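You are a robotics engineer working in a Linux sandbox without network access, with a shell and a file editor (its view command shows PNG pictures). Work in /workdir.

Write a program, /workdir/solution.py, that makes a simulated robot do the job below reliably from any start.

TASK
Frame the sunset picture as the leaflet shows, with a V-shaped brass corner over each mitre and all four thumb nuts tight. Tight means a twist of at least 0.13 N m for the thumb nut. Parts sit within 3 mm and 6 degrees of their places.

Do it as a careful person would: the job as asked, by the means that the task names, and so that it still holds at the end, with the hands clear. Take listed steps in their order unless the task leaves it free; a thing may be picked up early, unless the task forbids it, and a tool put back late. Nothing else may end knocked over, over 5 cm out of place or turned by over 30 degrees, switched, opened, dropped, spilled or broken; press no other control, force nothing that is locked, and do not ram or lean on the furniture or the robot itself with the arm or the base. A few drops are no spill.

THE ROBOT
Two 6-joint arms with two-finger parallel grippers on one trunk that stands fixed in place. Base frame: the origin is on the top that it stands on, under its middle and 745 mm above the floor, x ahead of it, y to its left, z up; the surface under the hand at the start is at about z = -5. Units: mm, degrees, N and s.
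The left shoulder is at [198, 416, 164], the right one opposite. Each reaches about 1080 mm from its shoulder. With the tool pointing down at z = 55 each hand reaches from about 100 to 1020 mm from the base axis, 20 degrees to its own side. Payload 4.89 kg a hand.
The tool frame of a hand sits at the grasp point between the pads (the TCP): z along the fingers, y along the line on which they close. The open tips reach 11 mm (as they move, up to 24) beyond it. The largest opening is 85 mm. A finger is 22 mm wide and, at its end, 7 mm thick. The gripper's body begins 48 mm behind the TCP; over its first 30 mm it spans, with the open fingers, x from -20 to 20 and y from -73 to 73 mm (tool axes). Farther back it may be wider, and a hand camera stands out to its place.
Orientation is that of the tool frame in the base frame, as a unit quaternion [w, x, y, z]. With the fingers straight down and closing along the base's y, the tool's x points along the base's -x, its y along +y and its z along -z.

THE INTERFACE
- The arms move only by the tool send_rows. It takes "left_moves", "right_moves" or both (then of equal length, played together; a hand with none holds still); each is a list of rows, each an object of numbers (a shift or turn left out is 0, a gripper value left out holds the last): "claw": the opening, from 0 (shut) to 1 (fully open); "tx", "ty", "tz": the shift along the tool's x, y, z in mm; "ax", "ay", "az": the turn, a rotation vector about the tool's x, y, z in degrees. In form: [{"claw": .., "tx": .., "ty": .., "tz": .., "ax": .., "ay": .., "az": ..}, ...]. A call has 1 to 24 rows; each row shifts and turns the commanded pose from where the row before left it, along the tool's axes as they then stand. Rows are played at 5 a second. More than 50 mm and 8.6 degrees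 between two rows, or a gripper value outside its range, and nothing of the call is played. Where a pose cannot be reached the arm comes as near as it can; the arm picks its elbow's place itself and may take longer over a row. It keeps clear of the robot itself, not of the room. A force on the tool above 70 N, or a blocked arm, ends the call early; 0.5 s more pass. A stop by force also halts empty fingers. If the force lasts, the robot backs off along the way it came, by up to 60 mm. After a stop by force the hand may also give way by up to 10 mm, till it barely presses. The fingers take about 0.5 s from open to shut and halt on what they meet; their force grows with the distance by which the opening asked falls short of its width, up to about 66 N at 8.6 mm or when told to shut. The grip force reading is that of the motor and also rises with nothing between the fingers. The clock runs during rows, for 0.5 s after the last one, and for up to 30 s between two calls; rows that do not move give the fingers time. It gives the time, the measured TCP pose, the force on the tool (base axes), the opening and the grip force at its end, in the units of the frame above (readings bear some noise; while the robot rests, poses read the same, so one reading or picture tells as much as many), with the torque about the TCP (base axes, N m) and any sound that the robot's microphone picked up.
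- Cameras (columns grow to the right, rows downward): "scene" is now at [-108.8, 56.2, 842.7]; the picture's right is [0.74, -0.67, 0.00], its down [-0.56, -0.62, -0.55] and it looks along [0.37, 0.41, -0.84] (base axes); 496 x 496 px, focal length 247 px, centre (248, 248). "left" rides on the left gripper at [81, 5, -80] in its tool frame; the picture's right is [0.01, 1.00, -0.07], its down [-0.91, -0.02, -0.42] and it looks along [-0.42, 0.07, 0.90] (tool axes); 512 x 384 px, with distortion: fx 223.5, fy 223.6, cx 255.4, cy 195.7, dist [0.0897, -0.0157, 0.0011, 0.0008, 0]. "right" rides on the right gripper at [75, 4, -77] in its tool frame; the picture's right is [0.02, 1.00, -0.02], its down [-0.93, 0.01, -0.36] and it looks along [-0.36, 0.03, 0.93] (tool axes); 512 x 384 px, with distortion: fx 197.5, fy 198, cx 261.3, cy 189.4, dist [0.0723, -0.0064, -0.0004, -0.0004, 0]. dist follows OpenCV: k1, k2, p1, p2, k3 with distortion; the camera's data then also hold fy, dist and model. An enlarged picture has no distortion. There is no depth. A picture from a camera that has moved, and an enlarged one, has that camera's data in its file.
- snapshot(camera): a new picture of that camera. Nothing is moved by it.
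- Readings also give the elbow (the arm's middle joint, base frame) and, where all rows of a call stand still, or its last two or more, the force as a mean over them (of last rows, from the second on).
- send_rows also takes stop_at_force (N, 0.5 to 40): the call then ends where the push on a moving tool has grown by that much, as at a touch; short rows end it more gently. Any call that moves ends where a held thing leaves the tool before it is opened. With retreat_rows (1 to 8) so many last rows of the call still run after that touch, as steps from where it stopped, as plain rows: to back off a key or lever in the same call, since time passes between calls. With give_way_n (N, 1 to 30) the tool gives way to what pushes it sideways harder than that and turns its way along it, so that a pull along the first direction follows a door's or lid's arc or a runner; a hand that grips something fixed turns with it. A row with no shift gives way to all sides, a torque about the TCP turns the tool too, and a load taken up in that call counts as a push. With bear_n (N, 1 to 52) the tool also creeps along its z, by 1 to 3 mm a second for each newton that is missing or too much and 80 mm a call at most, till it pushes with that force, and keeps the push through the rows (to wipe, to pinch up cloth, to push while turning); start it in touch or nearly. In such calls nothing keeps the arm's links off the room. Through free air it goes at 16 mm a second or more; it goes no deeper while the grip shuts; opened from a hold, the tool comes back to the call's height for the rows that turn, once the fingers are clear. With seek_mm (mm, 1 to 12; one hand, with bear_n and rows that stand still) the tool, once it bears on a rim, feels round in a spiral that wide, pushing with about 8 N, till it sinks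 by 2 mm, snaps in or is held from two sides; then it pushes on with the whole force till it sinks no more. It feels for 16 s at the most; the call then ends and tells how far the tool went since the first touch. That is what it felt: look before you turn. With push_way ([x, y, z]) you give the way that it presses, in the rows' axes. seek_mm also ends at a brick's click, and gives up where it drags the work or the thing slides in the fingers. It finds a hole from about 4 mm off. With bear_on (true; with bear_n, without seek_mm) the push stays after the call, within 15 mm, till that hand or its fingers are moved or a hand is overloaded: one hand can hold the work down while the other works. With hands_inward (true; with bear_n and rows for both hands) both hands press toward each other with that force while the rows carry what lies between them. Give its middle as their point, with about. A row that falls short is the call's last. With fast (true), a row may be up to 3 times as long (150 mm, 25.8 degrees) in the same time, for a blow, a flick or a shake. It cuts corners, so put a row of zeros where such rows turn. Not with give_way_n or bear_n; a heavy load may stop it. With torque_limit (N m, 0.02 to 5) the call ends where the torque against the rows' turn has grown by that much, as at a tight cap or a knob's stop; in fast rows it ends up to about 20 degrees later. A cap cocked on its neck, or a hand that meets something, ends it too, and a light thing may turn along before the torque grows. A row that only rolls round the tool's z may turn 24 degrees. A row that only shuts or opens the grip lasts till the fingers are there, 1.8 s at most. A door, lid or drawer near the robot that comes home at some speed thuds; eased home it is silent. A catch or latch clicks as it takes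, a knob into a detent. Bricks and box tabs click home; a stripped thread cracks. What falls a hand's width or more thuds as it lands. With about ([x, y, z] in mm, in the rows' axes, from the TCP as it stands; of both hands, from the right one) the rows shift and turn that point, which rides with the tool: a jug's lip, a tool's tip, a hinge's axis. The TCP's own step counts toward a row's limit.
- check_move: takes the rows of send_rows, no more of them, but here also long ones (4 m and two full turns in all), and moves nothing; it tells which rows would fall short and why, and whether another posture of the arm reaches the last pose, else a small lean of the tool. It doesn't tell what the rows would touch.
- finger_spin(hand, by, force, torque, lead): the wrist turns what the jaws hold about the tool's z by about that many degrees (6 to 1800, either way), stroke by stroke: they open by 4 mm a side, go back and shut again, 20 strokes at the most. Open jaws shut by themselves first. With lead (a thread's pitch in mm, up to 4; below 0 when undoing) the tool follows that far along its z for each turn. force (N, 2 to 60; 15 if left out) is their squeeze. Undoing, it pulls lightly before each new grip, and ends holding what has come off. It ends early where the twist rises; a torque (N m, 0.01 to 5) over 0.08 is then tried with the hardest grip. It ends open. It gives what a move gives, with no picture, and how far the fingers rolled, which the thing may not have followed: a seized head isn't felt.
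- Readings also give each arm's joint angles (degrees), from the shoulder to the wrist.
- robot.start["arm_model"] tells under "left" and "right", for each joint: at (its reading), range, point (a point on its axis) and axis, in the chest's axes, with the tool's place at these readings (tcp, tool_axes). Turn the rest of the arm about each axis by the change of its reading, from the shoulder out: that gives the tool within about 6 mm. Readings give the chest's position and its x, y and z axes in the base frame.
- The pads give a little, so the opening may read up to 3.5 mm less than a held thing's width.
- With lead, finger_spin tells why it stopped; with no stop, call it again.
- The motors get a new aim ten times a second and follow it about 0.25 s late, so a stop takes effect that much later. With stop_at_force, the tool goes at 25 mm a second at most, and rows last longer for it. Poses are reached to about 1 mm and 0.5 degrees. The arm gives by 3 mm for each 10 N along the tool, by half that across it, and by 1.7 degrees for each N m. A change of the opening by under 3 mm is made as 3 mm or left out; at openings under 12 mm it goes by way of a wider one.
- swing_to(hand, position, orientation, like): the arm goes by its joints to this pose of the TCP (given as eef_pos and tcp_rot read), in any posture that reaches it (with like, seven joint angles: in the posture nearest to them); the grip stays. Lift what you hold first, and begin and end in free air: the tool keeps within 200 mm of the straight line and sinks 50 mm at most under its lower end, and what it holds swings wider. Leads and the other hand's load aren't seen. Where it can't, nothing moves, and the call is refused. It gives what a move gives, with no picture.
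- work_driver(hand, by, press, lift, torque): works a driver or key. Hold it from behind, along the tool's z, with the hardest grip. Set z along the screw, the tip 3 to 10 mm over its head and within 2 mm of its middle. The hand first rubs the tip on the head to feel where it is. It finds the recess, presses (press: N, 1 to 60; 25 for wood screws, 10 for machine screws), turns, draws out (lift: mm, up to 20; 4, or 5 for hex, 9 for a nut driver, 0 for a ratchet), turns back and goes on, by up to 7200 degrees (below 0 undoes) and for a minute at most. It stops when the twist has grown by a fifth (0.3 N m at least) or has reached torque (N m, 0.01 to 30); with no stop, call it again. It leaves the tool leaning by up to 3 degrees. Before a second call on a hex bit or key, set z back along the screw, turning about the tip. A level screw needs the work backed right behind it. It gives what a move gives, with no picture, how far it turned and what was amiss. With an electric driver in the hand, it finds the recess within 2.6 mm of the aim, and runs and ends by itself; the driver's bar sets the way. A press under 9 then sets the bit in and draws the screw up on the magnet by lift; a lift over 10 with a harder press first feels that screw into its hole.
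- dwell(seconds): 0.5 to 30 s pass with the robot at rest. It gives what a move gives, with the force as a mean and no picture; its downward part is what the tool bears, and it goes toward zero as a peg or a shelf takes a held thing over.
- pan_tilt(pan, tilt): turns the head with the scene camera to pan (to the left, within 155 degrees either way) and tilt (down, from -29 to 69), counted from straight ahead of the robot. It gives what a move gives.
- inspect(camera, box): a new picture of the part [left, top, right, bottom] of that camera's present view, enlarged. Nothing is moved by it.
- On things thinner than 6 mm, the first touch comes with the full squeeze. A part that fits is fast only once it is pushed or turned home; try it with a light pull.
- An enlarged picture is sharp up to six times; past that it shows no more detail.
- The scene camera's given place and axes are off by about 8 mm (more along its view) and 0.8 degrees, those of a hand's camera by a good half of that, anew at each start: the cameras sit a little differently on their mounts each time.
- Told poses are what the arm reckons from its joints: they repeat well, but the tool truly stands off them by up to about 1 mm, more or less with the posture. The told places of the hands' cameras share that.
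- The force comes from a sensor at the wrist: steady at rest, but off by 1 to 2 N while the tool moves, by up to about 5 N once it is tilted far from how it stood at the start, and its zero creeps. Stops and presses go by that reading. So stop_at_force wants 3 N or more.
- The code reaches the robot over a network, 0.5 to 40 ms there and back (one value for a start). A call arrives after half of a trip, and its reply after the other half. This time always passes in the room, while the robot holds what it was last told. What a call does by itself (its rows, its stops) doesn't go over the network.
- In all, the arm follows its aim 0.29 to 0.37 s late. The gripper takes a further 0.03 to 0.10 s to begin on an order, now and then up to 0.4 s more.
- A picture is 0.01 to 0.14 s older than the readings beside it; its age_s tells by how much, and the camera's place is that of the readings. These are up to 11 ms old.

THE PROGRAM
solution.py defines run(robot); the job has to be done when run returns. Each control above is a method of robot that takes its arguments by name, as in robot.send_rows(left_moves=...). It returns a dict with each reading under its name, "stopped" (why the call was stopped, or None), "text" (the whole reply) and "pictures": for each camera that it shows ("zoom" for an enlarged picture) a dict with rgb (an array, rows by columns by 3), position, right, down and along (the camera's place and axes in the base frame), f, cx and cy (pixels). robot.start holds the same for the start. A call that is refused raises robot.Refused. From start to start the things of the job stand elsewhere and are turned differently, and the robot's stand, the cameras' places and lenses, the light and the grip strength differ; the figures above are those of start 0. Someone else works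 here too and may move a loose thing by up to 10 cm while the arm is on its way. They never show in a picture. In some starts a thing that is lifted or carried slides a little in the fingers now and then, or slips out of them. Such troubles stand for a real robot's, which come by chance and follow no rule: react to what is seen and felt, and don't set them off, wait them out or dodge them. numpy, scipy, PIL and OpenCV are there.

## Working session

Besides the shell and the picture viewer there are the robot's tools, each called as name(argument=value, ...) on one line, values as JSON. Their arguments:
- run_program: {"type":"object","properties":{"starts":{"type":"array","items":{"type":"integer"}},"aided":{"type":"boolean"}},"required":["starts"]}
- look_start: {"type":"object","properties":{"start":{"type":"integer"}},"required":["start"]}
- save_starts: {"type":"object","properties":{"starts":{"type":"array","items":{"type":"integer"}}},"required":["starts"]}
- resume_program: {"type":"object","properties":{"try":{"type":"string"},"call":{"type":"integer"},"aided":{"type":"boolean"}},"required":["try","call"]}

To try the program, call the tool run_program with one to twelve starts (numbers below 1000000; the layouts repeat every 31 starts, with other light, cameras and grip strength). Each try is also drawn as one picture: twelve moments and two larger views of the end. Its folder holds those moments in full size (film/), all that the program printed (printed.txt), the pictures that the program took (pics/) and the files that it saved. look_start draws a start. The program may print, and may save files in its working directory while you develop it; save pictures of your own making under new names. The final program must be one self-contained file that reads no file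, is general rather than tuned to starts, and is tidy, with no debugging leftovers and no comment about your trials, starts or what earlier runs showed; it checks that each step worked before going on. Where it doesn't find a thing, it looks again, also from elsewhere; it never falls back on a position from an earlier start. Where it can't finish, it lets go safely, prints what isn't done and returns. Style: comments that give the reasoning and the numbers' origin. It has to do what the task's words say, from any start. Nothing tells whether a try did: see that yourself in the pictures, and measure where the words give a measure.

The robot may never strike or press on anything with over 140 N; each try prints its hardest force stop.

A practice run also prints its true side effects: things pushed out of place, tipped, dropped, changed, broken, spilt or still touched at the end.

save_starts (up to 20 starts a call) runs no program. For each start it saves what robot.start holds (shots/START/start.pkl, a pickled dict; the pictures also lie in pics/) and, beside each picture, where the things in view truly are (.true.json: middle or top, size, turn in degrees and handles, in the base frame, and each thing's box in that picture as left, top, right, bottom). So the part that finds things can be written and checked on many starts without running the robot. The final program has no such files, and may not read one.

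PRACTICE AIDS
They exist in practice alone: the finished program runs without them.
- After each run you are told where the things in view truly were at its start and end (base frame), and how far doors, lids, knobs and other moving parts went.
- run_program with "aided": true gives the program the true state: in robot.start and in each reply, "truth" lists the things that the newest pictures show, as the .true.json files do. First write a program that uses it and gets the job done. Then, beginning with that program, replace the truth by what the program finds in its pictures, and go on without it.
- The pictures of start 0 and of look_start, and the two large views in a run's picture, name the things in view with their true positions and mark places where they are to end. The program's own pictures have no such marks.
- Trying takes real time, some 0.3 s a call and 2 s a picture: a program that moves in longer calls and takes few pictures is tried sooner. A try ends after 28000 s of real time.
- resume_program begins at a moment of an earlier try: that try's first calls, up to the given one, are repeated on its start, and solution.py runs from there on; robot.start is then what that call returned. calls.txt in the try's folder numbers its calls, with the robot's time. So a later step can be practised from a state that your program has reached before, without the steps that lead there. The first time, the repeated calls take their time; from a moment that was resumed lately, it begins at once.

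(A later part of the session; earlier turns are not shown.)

```bash
cd /workdir && ls && wc -l src/*.py dev/*.py && cat build.sh dev/b.sh
```

```text
__pycache__
build.sh
dev
pics
runs
shots
solution.py
src
start0
    93 src/a_head.py
   243 src/b_arm.py
   202 src/c_camera.py
   102 src/d_parts.py
   185 src/e_cell.py
    75 src/f_calib.py
   113 src/g_sheets.py
   257 src/h_flat.py
    69 src/i_find.py
   151 dev/_m.py
    30 dev/ba.py
    33 dev/ba2.py
   105 dev/devlib.py
    21 dev/fits.py
    42 dev/geo.py
    25 dev/geo2.py
    60 dev/lib0.py
    46 dev/m1.py
    11 dev/m2.py
    25 dev/m3.py
    14 dev/mont.py
    23 dev/off.py
    41 dev/probe1.py
     8 dev/show.py
     9 dev/tab.py
    44 dev/v0.py
  2027 total
#!/bin/bash
# ./build.sh [dev main file]  -> solution.py
cd /workdir
cat src/[a-y]_*.py ${1:-src/z_main.py} > solution.py
python3 -m py_compile solution.py && wc -l solution.py
#!/bin/bash
cd /workdir; cat dev/devlib.py dev/$1.py > dev/_m.py; ./build.sh dev/_m.py
```

```bash
cd /workdir && cat src/a_head.py src/b_arm.py
```

```text
"""Frames the sunset picture as the leaflet shows it.

The leaflet's order: picture (face up), spacer, window mount and pane between the back panel's pins, the four rails
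onto the pins, a brass corner over each mitre, a thumb nut on each stud.

Units are mm, degrees, N and N m. A pose is a 4 x 4 matrix in the base frame.
"""
import copy
import itertools

import cv2
import numpy as np
from scipy.ndimage import gaussian_filter1d, maximum_filter
from scipy.optimize import least_squares
from scipy.spatial.transform import Rotation


class Trouble(Exception):
    """A step did not work out; the text says how."""


# ---------------------------------------------------------------------------------------------------------------------
# Poses

def turn(axis, degrees):
    """The pose that turns about the x, y or z axis."""
    pose = np.eye(4)
    i, j = {'x': (1, 2), 'y': (2, 0), 'z': (0, 1)}[axis]
    c, s = np.cos(np.radians(degrees)), np.sin(np.radians(degrees))
    pose[i, i], pose[i, j], pose[j, i], pose[j, j] = c, -s, s, c
    return pose


def shift(x=0.0, y=0.0, z=0.0):
    pose = np.eye(4)
    pose[:3, 3] = x, y, z
    return pose


def motion(six):
    """The pose of a shift (first three numbers) and a rotation vector in degrees (last three)."""
    pose = shift(*six[:3])
    pose[:3, :3] = cv2.Rodrigues(np.radians(np.asarray(six[3:], float)))[0]
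    return pose


def six_of(pose):
    return np.r_[pose[:3, 3], np.degrees(Rotation.from_matrix(pose[:3, :3]).as_rotvec())]


def inverse(pose):
    back = np.eye(4)
    back[:3, :3] = pose[:3, :3].T
    back[:3, 3] = -back[:3, :3] @ pose[:3, 3]
    return back


def apply(pose, points):
    return np.asarray(points, float) @ pose[:3, :3].T + pose[:3, 3]


def yaw_of(pose):
    return np.degrees(np.arctan2(pose[1, 0], pose[0, 0]))


def tilt_of(pose):
    return np.degrees(np.arccos(min(1.0, abs(pose[2, 2]))))


def lying(x, y, z, yaw):
    return shift(x, y, z) @ turn('z', yaw)


def apart(a, b):
    """Distance and angle between two poses."""
    six = six_of(inverse(a) @ b)
    return np.linalg.norm(six[:3]), np.linalg.norm(six[3:])


def between(a, b, share):
    return a @ motion(share * six_of(inverse(a) @ b))


def unit(vector):
    return vector / np.maximum(np.linalg.norm(vector, axis=-1, keepdims=True), 1e-9)


def box_corners(low, high):
    return np.array(list(itertools.product(*zip(low, high))), float)


DOWN = turn('y', 180)  # the tool pointing down, its camera on the -x side


# ---------------------------------------------------------------------------------------------------------------------
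# The arms

LANDING = np.array([0.3, 0.3, 0.3, 0.1, 0.1, 0.1])  # the scatter of the pose read about the pose commanded


def tip_reach(opening):
    """How far the finger tips reach beyond the TCP: they swing on 57 mm links, from 11 mm (open) to 24 mm (shut)."""
    return np.sqrt(57.15 ** 2 - (opening / 2 - 4.9) ** 2) - 32.7


class Chain:
    """An arm's kinematics from robot.start['arm_model'], and its links as rows of spheres."""

    def __init__(self, model, chest):
        used = [i for i, axis in enumerate(model['axis']) if np.any(axis)]
        self.used = used
        self.at = np.array(model['at'])[used]
        self.range = np.array(model['range'])[used]
        self.points = apply(chest, model['point'])[used]
        self.axes = unit(np.array(model['axis'])[used] @ chest[:3, :3].T)
        u, _, vt = np.linalg.svd(np.array(model['tool_axes']).T)
        self.tool = shift(*model['tcp'])
        self.tool[:3, :3] = u @ vt
        self.tool = chest @ self.tool
        self.base = self.points[0]
        # The joint housings and tubes, with radii as the scene camera shows them.
        base, shoulder, elbow, wrist1, wrist2, flange = self.points
        side = unit(shoulder - base)
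        wrist3 = flange - 100 * self.tool[:3, 2]
        tubes = [(0, base - [0, 0, 100], base + [0, 0, 20], 66), (0, base, shoulder + 20 * side, 62),
                 (1, shoulder, elbow + 131 * side, 52), (2, elbow + 150 * side, elbow, 58), (2, elbow, wrist1, 42),
                 (3, wrist1 - 20 * side, wrist2, 42), (4, wrist2, wrist3, 42),
                 (5, wrist3 - 20 * self.tool[:3, 2], flange + 35 * self.tool[:3, 2], 42)]
        balls = [(link, a + share * (b - a), radius) for link, a, b, radius in tubes
                 for share in np.linspace(0, 1, 2 + int(np.linalg.norm(b - a) / radius))]
        # The knuckles (73 mm to either side) and the hand camera on its bracket.
        hand = [((0, y, z), 22) for y in (-50, -25, 0, 25, 50) for z in (-75, -50)]
        hand += [((x, y, z), 24) for x, z in ((55, -115), (84, -100)) for y in (-10, 15)]
        balls += [(5, apply(self.tool, point), radius) for point, radius in hand]
        self.link, self.centres, self.radii = (np.array(column) for column in zip(*balls))

    def links(self, joints):
        poses, pose = [], np.eye(4)
        for point, axis, angle in zip(self.points, self.axes, np.radians(joints - self.at)):
            step = np.eye(4)
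            step[:3, :3] = cv2.Rodrigues(axis * angle)[0]
            step[:3, 3] = point - step[:3, :3] @ point
            pose = pose @ step
            poses.append(pose)
        return np.array(poses)

    def forward(self, joints):
        return self.links(joints)[-1] @ self.tool

    def spheres(self, joints):
        poses = self.links(joints)[self.link]
        return np.einsum('nij,nj->ni', poses[:, :3, :3], self.centres) + poses[:, :3, 3]

    def follow(self, pose, joints):
        """The joint angles for a pose, by damped Newton steps from nearby ones; None where it is out of reach."""
        joints = np.array(joints, float)
        for _ in range(30):
            links = self.links(joints)
            tool = links[-1] @ self.tool
            error = np.r_[pose[:3, 3] - tool[:3, 3], 200 * cv2.Rodrigues(pose[:3, :3] @ tool[:3, :3].T)[0].ravel()]
            if np.linalg.norm(error) < 0.02:
                return joints
            axes = np.einsum('nij,nj->ni', links[:, :3, :3], self.axes)
            points = np.einsum('nij,nj->ni', links[:, :3, :3], self.points) + links[:, :3, 3]
            jacobian = np.c_[np.cross(axes, tool[:3, 3] - points), 200 * axes].T
            step = np.degrees(np.linalg.solve(jacobian.T @ jacobian + 10 * np.eye(6), jacobian.T @ error))
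            joints += step * min(1, 25 / np.abs(step).max())
        return None

    def solve(self, pose):
        """The joint angles for a pose with the elbow up and the wrist over the tool, or None."""
        joints = np.array([0, 0, 100, 100, 90, 0.0])
        wrist = pose[:3, 3] - 242 * pose[:3, 2] - self.base
        here = self.forward(joints)[:3, 3] - self.base
        swing = np.degrees(np.arctan2(wrist[1], wrist[0]) - np.arctan2(here[1], here[0]))
        joints[0] = (swing * self.axes[0, 2] + 180) % 360 - 180
        tool = self.forward(joints)
        way = np.sign(self.axes[5] @ self.tool[:3, 2])
        joints[5] = way * yaw_of(inverse(tool) @ pose)
        joints = self.follow(pose, joints)
        if joints is None:
            return None
        joints[5] = (joints[5] + 180) % 360 - 180
        return joints if self.slack(joints) > 0 else None

    def slack(self, joints):
        """Degrees to the nearest joint limit, less a margin; a stretched elbow and a flat wrist count as limits."""
        limits = np.minimum(joints - self.range[:, 0], self.range[:, 1] - joints).min() - 4
        return min(limits, joints[2] - 25, 70 - abs(joints[4] - 90))


class Arm:
    """One arm: its last readings, the pose last commanded (rows count from that one) and what it holds."""

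    def __init__(self, cell, name):
        start = cell.robot.start
        chest = shift(*start['chest position'])
        chest[:3, :3] = np.array(start['chest axes']).T
        self.cell, self.name = cell, name
        self.chain = Chain(start['arm_model'][name], chest)
        self.aim, self.doubt = self.pose, np.diag(LANDING ** 2)
        self.parking = self.joints
        self.load = np.zeros((0, 3))  # points on what the hand holds, in the tool frame
        self.mounts = []  # the camera's told pose on the tool, once for each picture
        self.camera_error = np.zeros(6)
        self.calibrated = False
        self.drop = 0.0  # how much lower the finger tips are than the camera's measure of heights says
        self.note_mount(start['pictures'][name])

    def reading(self, what):
        return self.cell.readings[f'{self.name}_{what}']

    @property
    def pose(self):
        w, x, y, z = self.reading('tcp_rot')
        pose = shift(*self.reading('eef_pos'))
        pose[:3, :3] = Rotation.from_quat([x, y, z, w]).as_matrix()
        return pose

    @property
    def joints(self):
        return np.array(self.reading('joint angles'))[self.chain.used]

    @property
    def force(self):
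        return np.array(self.reading('force'))

    @property
    def torque(self):
        return np.array(self.reading('wrist_torque'))

    @property
    def opening(self):
        return self.reading('opening')

    def note_mount(self, data):
        self.mounts.append(inverse(self.pose) @ told_pose(data))

    @property
    def mount(self):
        """The told pose of the camera on the tool. The mean evens out the rounding of the tool's quaternion."""
        first = self.mounts[0]
        return first @ motion(np.median([six_of(inverse(first) @ mount) for mount in self.mounts], axis=0))

    def rows(self, poses):
        """Rows from the commanded pose through these poses, and where they end. A step too long for a row is split.

        Rows are rounded to 0.1 mm and degrees, so each one takes up what the rounding of the last has left over."""
        rows, here = [], self.aim
        for pose in poses:
            distance, angle = apart(here, pose)
            count, first = int(max(distance / 49, angle / 8.3)) + 1, here
            for i in range(1, count + 1):
                step = np.round(six_of(inverse(here) @ between(first, pose, i / count)), 1)
                rows.append(dict(zip(('tx', 'ty', 'tz', 'ax', 'ay', 'az'), step.tolist())))
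                here = here @ motion(step)
        return rows, here

    def play(self, poses, opening=None, **options):
        """Moves through the poses, one row each. Returns why the move was stopped, or None."""
        rows, end = self.rows(poses)
        path = sum(abs(row[key]) for row in rows for key in ('tx', 'ty', 'tz'))
        if opening is not None:
            rows[0]['claw'] = float(np.clip(opening / 85, 0, 1))
        for i in range(0, len(rows), 24):
            stopped = self.cell.call('send_rows', **{f'{self.name}_moves': rows[i:i + 24]}, **options)['stopped']
            if stopped:
                self.reset_aim()
                return stopped
        back = inverse(end) @ self.aim
        self.aim = end
        # The commanded pose is never told, and 0.1 degrees of error in it grow to 1 mm over a long move. So a Kalman
        # filter corrects it from each landing in free air.
        carry = np.kron(np.eye(2), back[:3, :3])
        carry[:3, 3:] = np.radians(np.cross(back[:3, 3], back[:3, :3].T).T)
        self.doubt = carry @ self.doubt @ carry.T + np.diag(LANDING ** 2) / 25
        error = six_of(inverse(self.aim) @ self.pose)
        if path > 2 and not options:
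            gain = self.doubt @ np.linalg.inv(self.doubt + np.diag(LANDING ** 2))
            self.aim, self.doubt = self.aim @ motion(gain @ error), self.doubt - gain @ self.doubt
        return None

    def reset_aim(self):
        """After a stop the robot counts from where the tool stands."""
        self.aim, self.doubt = self.pose, np.diag(LANDING ** 2)

    def line(self, goal, step=30.0, **options):
        """Moves straight to the goal in rows of this many mm."""
        distance, angle = apart(self.aim, goal)
        count = int(max(distance / step, angle / min(8, step))) + 1
        return self.play([between(self.aim, goal, (i + 1) / count) for i in range(count)], **options)

    def rise(self, height, step=20.0, **options):
        return self.line(shift(z=height) @ self.aim, step, **options)

    def rest(self, rows=2, **options):
        """Stands still; the force read after that is a mean, and steady."""
        return self.play([self.aim] * rows, **options)

    def grip(self, opening):
        self.play([self.aim], opening=opening)

    def settle(self, goal, tolerance=0.4):
        """Goes to a pose in free air. The joints stick within 0.5 mm, so a poor landing is made anew from aside."""
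        self.line(goal)
        for attempt in range(4):
            error = six_of(inverse(goal) @ self.pose)
            log('   settle', error, six_of(inverse(goal) @ self.aim)[:3])
            if np.hypot(*error[:2]) < tolerance + 0.1 * attempt:
                break
            self.play([goal @ shift(2, 2 - 4 * (attempt % 2), -2), goal, goal])

    def roll(self, degrees, **options):
        """Turns about the tool's axis, in the 24 degree rows that are allowed for that."""
        count = int(abs(degrees) / 23.9) + 1
        step = round(degrees / count, 1)
        stopped = self.cell.call('send_rows', **{f'{self.name}_moves': [{'az': step}] * count}, **options)['stopped']
        self.aim = self.aim @ turn('z', step * count)
        if stopped:
            self.reset_aim()
        return stopped

    def wiggle(self, radius, force):
        """Bears down with this force while it circles twice, as one eases a part onto pins."""
        angles = np.radians(np.arange(0, 720, 60))
        ring = [self.aim @ shift(radius * np.cos(angle), radius * np.sin(angle)) for angle in angles]
        centre = self.aim
        self.play([centre, *ring, centre, centre], bear_n=force)
        self.aim = shift(z=self.pose[2, 3] - centre[2, 3]) @ centre

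    def lower(self, goal, force=4.0, step=4.0):
        """Moves straight to the goal unless something is touched. Returns by how many mm the tool stayed short."""
        way = unit(goal[:3, 3] - self.aim[:3, 3])
        if not self.line(goal, step, stop_at_force=force):
            return 0.0
        return max(0.01, way @ (goal[:3, 3] - self.pose[:3, 3]))
```

```bash
cd /workdir && cat src/c_camera.py src/d_parts.py
```

```text
# ---------------------------------------------------------------------------------------------------------------------
# Pictures

def told_pose(data):
    u, _, vt = np.linalg.svd(np.array([data['right'], data['down'], data['along']], float).T)
    pose = shift(*data['position'])
    pose[:3, :3] = u @ vt
    return pose


class Picture:
    """A picture with its camera. `hidden` lists convex bodies (corner points, base frame) that stand in the way."""

    def __init__(self, data, error=np.zeros(6), hidden=()):
        self.rgb = np.asarray(data['rgb'], np.float32)
        self.told = told_pose(data)
        self.pose = self.told @ motion(error)
        self.focal = np.array([data['f'], data.get('fy', data['f'])])
        self.centre = np.array([data['cx'], data['cy']]) - 0.5  # the told centre counts from the pixels' corners
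        self.distortion = np.array(data.get('dist', np.zeros(5)), float)
        self.size = np.array(self.rgb.shape[1::-1])
        self.hidden = list(hidden)

    @property
    def place(self):
        return self.pose[:3, 3]

    def project(self, points, pose=None):
        """Pixel places and depths of points. What lies behind or far beside the camera lands outside the picture."""
        local = apply(inverse(self.pose if pose is None else pose), points)
        depth = local[..., 2]
        x, y = local[..., 0] / np.maximum(depth, 1e-3), local[..., 1] / np.maximum(depth, 1e-3)
        r2 = np.minimum(x * x + y * y, 3.0)  # the lens formula folds back far outside the picture
        k1, k2, p1, p2, k3 = self.distortion
        gain = 1 + r2 * (k1 + r2 * (k2 + r2 * k3))
        xy = np.stack([x * gain + 2 * p1 * np.clip(x * y, -3, 3) + p2 * (r2 + 2 * np.minimum(x * x, 3)),
                       y * gain + 2 * p2 * np.clip(x * y, -3, 3) + p1 * (r2 + 2 * np.minimum(y * y, 3))], -1)
        return np.clip(xy * self.focal + self.centre, -2e4, 2e4), depth

    def colours(self, pixels, image=None):
        pixels = pixels.astype(np.float32)
        return cv2.remap(self.rgb if image is None else image, pixels[..., 0], pixels[..., 1], cv2.INTER_LINEAR,
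                         borderMode=cv2.BORDER_REPLICATE)

    def open_view(self, more=(), margin=3):
        """A mask of the pixels that no known body covers."""
        mask = np.ones(self.rgb.shape[:2], np.uint8)
        for body in [*self.hidden, *more]:
            pairs = np.array(list(itertools.combinations(body, 2)))
            points = (pairs[:, :1] + np.linspace(0, 1, 7)[:, None] * (pairs[:, 1:] - pairs[:, :1])).reshape(-1, 3)
            pixels, depth = self.project(points)
            if (depth > 5).sum() > 2:
                cv2.fillConvexPoly(mask, cv2.convexHull(np.round(pixels[depth > 5]).astype(np.int32)), 0)
        return cv2.erode(mask, np.ones((2 * margin + 1,) * 2, np.uint8), borderValue=0)


def gripper_bodies(tool, opening):
    """The fingers and their links as boxes, a little larger than they show in the hand's own pictures."""
    half, tip = opening / 2, tip_reach(opening)
    bodies = [box_corners((-40, -45, -140), (40, 45, -62))]
    for side in (-1, 1):
        bodies.append(box_corners((-12.5, side * (half - 1), tip - 42), (12.5, side * (half + 15), tip + 1)))
        bodies.append(np.r_[box_corners((-21, side * (half - 1), tip - 52), (21, side * (half + 34), tip - 32)),
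                            box_corners((-21, side * 5, -80), (21, side * 76, -62))])
    return [apply(tool, body) for body in bodies]


# ---------------------------------------------------------------------------------------------------------------------
# Fitting a part's outline to the edges in pictures

class Outline:
    """Points on a part's edges, each with the edge's direction, the way out of the face, and the wall below it."""

    def __init__(self, points=(), along=(), outward=(), wall=None):
        self.points, self.along, self.outward = (np.reshape(a, (-1, 3)).astype(float) for a in (points, along, outward))
        self.wall = np.zeros_like(self.points) + (0 if wall is None else wall)

    def columns(self):
        return self.points, self.along, self.outward, self.wall

    def __add__(self, other):
        return Outline(*(np.r_[a, b] for a, b in zip(self.columns(), other.columns())))

    def __getitem__(self, which):
        return Outline(*(column[which] for column in self.columns()))

    def moved(self, pose):
        return Outline(apply(pose, self.points), *(column @ pose[:3, :3].T for column in self.columns()[1:]))

    def solid(self):
        """With the walls' lower edges too: where a wall shows, that edge is the one against the background."""
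        walled = self[self.wall.any(1)]
        return self + Outline(walled.points + walled.wall, walled.along, walled.outward, -walled.wall)

    def scaled(self, scale, swell=0.0):
        return Outline(self.points * scale + swell * self.outward, self.along, self.outward, self.wall * scale)


def polygon(corners, z=0.0, wall=0.0, spacing=3.0):
    """The outline of a face that lies to the left of the way round these corners; they are left out themselves."""
    outline = Outline()
    for a, b in zip(corners, [*corners[1:], corners[0]]):
        a, b = np.r_[a, z], np.r_[b, z]
        length, along = np.linalg.norm(b - a), unit(b - a)
        steps = np.linspace(2, length - 2, max(6, int(length / spacing)))[:, None]
        outline += Outline(a + steps * along, [along] * len(steps), [[along[1], -along[0], 0]] * len(steps), [0, 0, -wall])
    return outline


def rectangle(a, b):
    return [(-a, -b), (a, -b), (a, b), (-a, b)]


def circle(x, y, z, radius, hole=False, count=16, wall=0.0):
    angles = np.arange(count) * 2 * np.pi / count
    radial = np.c_[np.cos(angles), np.sin(angles), np.zeros(count)]
    return Outline([x, y, z] + radius * radial, np.cross([0, 0, 1], radial), -radial if hole else radial, [0, 0, -wall])


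def find_edges(picture, outline, reach, mask):
    """Looks across the outline, `reach` mm to either side, for the first clear change from the face's own colour.

    Returns which points are in view, which of them found an edge, the edges' pixel places and their normals."""
    pixels, depth = picture.project(outline.points)
    along = unit(picture.project(outline.points + 0.3 * outline.along)[0] - pixels)
    normal = along[:, ::-1] * [1, -1]
    normal *= np.sign(np.sum(normal * (picture.project(outline.points + 0.3 * outline.outward)[0] - pixels), 1))[:, None]
    span = np.clip(reach * picture.focal[0] / np.maximum(depth, 20), 2, 40)
    # Where the wall below an edge shows, its two borders blur into one or are taken for each other: leave those out.
    wall = np.sum(normal * (picture.project(outline.points + outline.wall)[0] - pixels), 1)
    seen = (depth > 20) & (wall < 0.7)
    for side in (-1, 0, 1):
        at = np.clip(np.round(pixels + side * (np.minimum(span, 6) + 1)[:, None] * normal), 0, picture.size - 1).astype(int)
        seen &= mask[at[:, 1], at[:, 0]] > 0
    found = np.zeros(len(pixels), bool)
    if not seen.any():
        return seen, found, pixels, normal
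    widest = np.ceil(span[seen].max()) + 3
    steps = np.arange(-widest, widest + 0.1, 0.5)
    limit = span[seen, None]
    across = pixels[seen, None] + np.clip(steps, -limit - 3, limit + 3)[..., None] * normal[seen, None]
    profile = sum(picture.colours(across + k * along[seen, None]) for k in (-1.5, -0.5, 0.5, 1.5)) / 4
    profile = gaussian_filter1d(profile, 1.5, axis=1)
    slope = 2 * np.linalg.norm(np.gradient(profile, axis=1), axis=2)
    # A peak of the slope counts for less the more the colour has already changed 3 pixels before it.
    strayed = np.maximum.accumulate(np.linalg.norm(profile - profile[:, :1], axis=2), axis=1)
    strayed = np.pad(strayed, ((0, 0), (6, 0)))[:, :-6]
    score = slope * np.exp(-strayed / 25) * (slope == maximum_filter(slope, (1, 3))) * (np.abs(steps) <= limit)
    best, each = np.clip(score.argmax(1), 1, len(steps) - 2), np.arange(len(score))
    before, peak, after = (slope[each, best + k] for k in (-1, 0, 1))
    fraction = np.clip(0.5 * (before - after) / np.minimum(before - 2 * peak + after, -1e-6), -1, 1)
    found[seen] = score[each, best] > 2.5  # grey levels a pixel; the grain stays below that
    pixels[seen] += (steps[best] + 0.5 * fraction)[:, None] * normal[seen]
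    return seen, found, pixels, normal


def fit_edges(pictures, outline_at, start, spread, reaches, camera_at=None, hidden=()):
    """Finds the numbers for which outline_at(numbers) lies on the pictures' edges.

    `spread` says how far each number is expected to be from `start`. The search narrows through `reaches` (mm).
    Returns the numbers, the share of the points in view that lie on an edge, and how many are in view."""
    start, spread = np.array(start, float), np.array(spread, float)
    numbers, masks = start.copy(), [picture.open_view(hidden) for picture in pictures]

    def misses(numbers):
        points, result = outline_at(numbers).points, []
        for picture, (_, found, pixels, normal) in zip(pictures, edges):
            at, depth = picture.project(points[found], camera_at and camera_at(picture, numbers))
            result.append(np.sum((at - pixels[found]) * normal[found], 1) * depth / picture.focal[0])
        return np.concatenate(result)

    for reach in reaches:
        if camera_at:
            for picture in pictures:
                picture.pose = camera_at(picture, numbers)
        edges = [find_edges(picture, outline_at(numbers), reach, mask) for picture, mask in zip(pictures, masks)]
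        # Neighbouring points err together, so a picture counts as 25 measurements however many points it has.
        weight = min(1, 25 * len(pictures) / (1 + sum(found.sum() for _, found, *_ in edges)))

        def residuals(numbers):
            miss = misses(numbers) * 5 / reach
            return np.r_[np.sign(miss) * np.sqrt(weight * np.log1p(miss * miss)), (numbers - start) / spread]

        numbers = least_squares(residuals, numbers, x_scale=spread, max_nfev=12).x
    in_view = sum(int(seen.sum()) for seen, *_ in edges)
    return numbers, np.sum(np.abs(misses(numbers)) < 0.7) / max(in_view, 1), in_view


def fit_pose(pictures, outline, pose, spread, reaches=(4, 2, 1), frame=None, hidden=()):
    """Refines a part's pose by shifts and turns in `frame` (its own, if none is given), each within about `spread`.

    Blur makes bright parts look a little larger and dark ones smaller; a seventh number takes that up."""
    frame = pose if frame is None else frame
    within = inverse(frame) @ pose

    def outline_at(numbers):
        return outline.scaled(1, numbers[6]).moved(frame @ motion(numbers[:6]) @ within)

    numbers, share, count = fit_edges(pictures, outline_at, np.zeros(7), [*spread, 0.05], reaches, hidden=hidden)
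    return frame @ motion(numbers[:6]) @ within, share, count


# ---------------------------------------------------------------------------------------------------------------------
# The parts. Sizes were measured from calibrated close-ups, for a 200 x 150 picture; a kit is these times one scale.

PANEL = (119.0, 94.0, 13.0)  # half length, half width, thickness
SHEET = (100.0, 75.0)  # half length and half width of picture, spacer, mount and pane; the pins leave 0.5 mm round them
THICKNESS = {'picture': 3.0, 'spacer': 5.0, 'mount': 3.0, 'pane': 3.0}
LEVEL = {'picture': 0.0, 'spacer': 3.0, 'mount': 8.0, 'pane': 11.0}  # of each sheet's underside over the panel
PRINT = (83.0, 58.0)  # the sunset, inside the picture's white margin
RACK_HALF, RACK_HEIGHT, SLOT_GAP = 50.0, 26.0, 45.0  # the rack in which picture and pane stand
BAR = {'spacer': 12.0, 'mount': 24.0}  # from the outer edge to the window
STUD = (103.0, 78.0, 35.5)  # place and height of a threaded stud; a pin stands 32 mm from it along either side
PIN_GAP, PIN_HEIGHT = 32.0, 27.0  # the pins taper from 5 to 2 mm at the top, so they catch what is within 1.7 mm
RAIL_HALF = {'long rail': 118.5, 'short rail': 93.5}
RAIL_OUT, RAIL_IN, RAIL_HEIGHT, RAIL_LIP = 16.0, 10.0, 22.0, 8.0  # the holes' line to the outer and the inner edge
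LEG_HALF, LEG_END, BRASS = 8.75, 43.75, 4.0  # a corner's leg: half its width, knee hole to its end, thickness
NUT_RADIUS, NUT_HEIGHT, DOME = 9.4, 13.5, (8.6, 11.0)  # the dome: its rim's radius and height
REST_HEIGHT = {'spacer': 11.0, 'mount': 11.0, 'corner': 12.0, 'picture': 6.0, 'pane': 6.0}  # what they lie or stand on


def shape_of(kind):
    """A part's outline and the boxes (low and high corner) that hold it, in its own frame.

    That frame lies in the underside: in the middle for the sheets and a nut, between the holes of a rail (y outward),
    in the knee hole of a corner (legs along -x and -y). The panel's lies in its top."""
    if kind == 'panel':
        a, b, thickness = PANEL
        studs = [((x - 3, y - 3, 0), (x + 3, y + 3, STUD[2])) for x, y in rectangle(*STUD[:2])]
        pins = [((x - 3, y - 3, 0), (x + 3, y + 3, PIN_HEIGHT))
                for x, y in rectangle(STUD[0] - PIN_GAP, STUD[1]) + rectangle(STUD[0], STUD[1] - PIN_GAP)]
        return polygon(rectangle(a, b), 0, thickness), [((-a, -b, -thickness), (a, b, 0)), *studs, *pins]
    if kind in THICKNESS:
        (a, b), top = SHEET, THICKNESS[kind]
        outline = polygon(rectangle(a, b), top, top)
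        if kind == 'picture':
            outline += polygon(rectangle(*PRINT)[::-1], top)
        if kind not in BAR:
            return outline, [((-a, -b, 0), (a, b, top))]
        c, d = a - BAR[kind], b - BAR[kind]
        return (outline + polygon(rectangle(c, d)[::-1], top, top),
                [((-a, -b, 0), (a, -d, top)), ((-a, d, 0), (a, b, top)),
                 ((-a, -b, 0), (-c, b, top)), ((c, -b, 0), (a, b, top))])
    if kind in RAIL_HALF:
        half, inner = RAIL_HALF[kind], RAIL_HALF[kind] - RAIL_OUT - RAIL_IN
        corners = [(half, RAIL_OUT), (-half, RAIL_OUT), (-inner, -RAIL_IN), (inner, -RAIL_IN)]
        outline = polygon(corners, RAIL_HEIGHT, RAIL_LIP, 2.0)
        notch = half + 0.5 - RAIL_OUT  # where the stud passes through the mitre
        outline = outline[np.hypot(np.abs(outline.points[:, 0]) - notch, outline.points[:, 1]) > 5]
        for side in (-1, 1):
            outline += circle(side * (notch - PIN_GAP), 0, RAIL_HEIGHT, 2.7, hole=True)
        return outline, [((-inner - 6, -RAIL_IN, 0), (inner + 6, RAIL_OUT, RAIL_HEIGHT)),
                         ((-half, 3, 0), (half, RAIL_OUT, RAIL_HEIGHT))]
    if kind == 'corner':
        w, e = LEG_HALF, LEG_END
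        outline = polygon([(w, w), (-e, w), (-e, -w), (-w, -w), (-w, -e), (w, -e)], BRASS, BRASS, 1.5)
        for x, y in ((0, 0), (-PIN_GAP, 0), (0, -PIN_GAP)):
            outline += circle(x, y, BRASS, 3.25, hole=True)
        return outline, [((-e, -w, 0), (w, w, BRASS)), ((-w, -e, 0), (w, w, BRASS))]
    r = NUT_RADIUS
    rim = circle(0, 0, DOME[1], DOME[0], count=48, wall=DOME[1])
    rim.wall += (r - DOME[0]) * rim.outward
    return rim.solid(), [((-r, -r, 0), (r, r, NUT_HEIGHT))]


class Part:
    def __init__(self, kind, pose, scale):
        self.kind, self.pose, self.scale = kind, pose, scale
        self.seat = None  # its pose on the panel, once it is there
        self.nominal, self.nominal_boxes = shape_of(kind)

    @property
    def outline(self):
        return self.nominal.scaled(self.scale)

    @property
    def boxes(self):
        return np.array(self.nominal_boxes, float) * self.scale

    def bodies(self, pose=None):
        return [apply(self.pose if pose is None else pose, box_corners(*box)) for box in self.boxes]

    def hull(self):
        """Points all over the part, in its own frame, no more than 40 mm apart."""
        grids = [[np.linspace(a, b, 2 + int((b - a) / 40)) for a, b in zip(*box)] for box in self.boxes]
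        return np.concatenate([np.array(list(itertools.product(*grid))) for grid in grids])

    def distance(self, points):
        local = apply(inverse(self.pose), points)
        return np.min([box_distance(local, *box) for box in self.boxes], axis=0)


def box_distance(points, low, high):
    beyond = np.maximum(low - points, points - high)
    return np.linalg.norm(np.maximum(beyond, 0), axis=-1) + np.minimum(beyond.max(-1), 0)


def finger_points(opening):
    """Points on the fingers and their links in the tool frame: 22 mm wide, 7 mm thick at the end, then spreading."""
    profile = [(0, 0), (7, 0), (9, 10), (12, 22), (16, 36), (28, 48), (38, 62)]
    return np.array([(x, side * (opening / 2 + out), tip_reach(opening) - up)
                     for x in (-11, -4, 4, 11) for side in (-1, 1) for out, up in profile])
```

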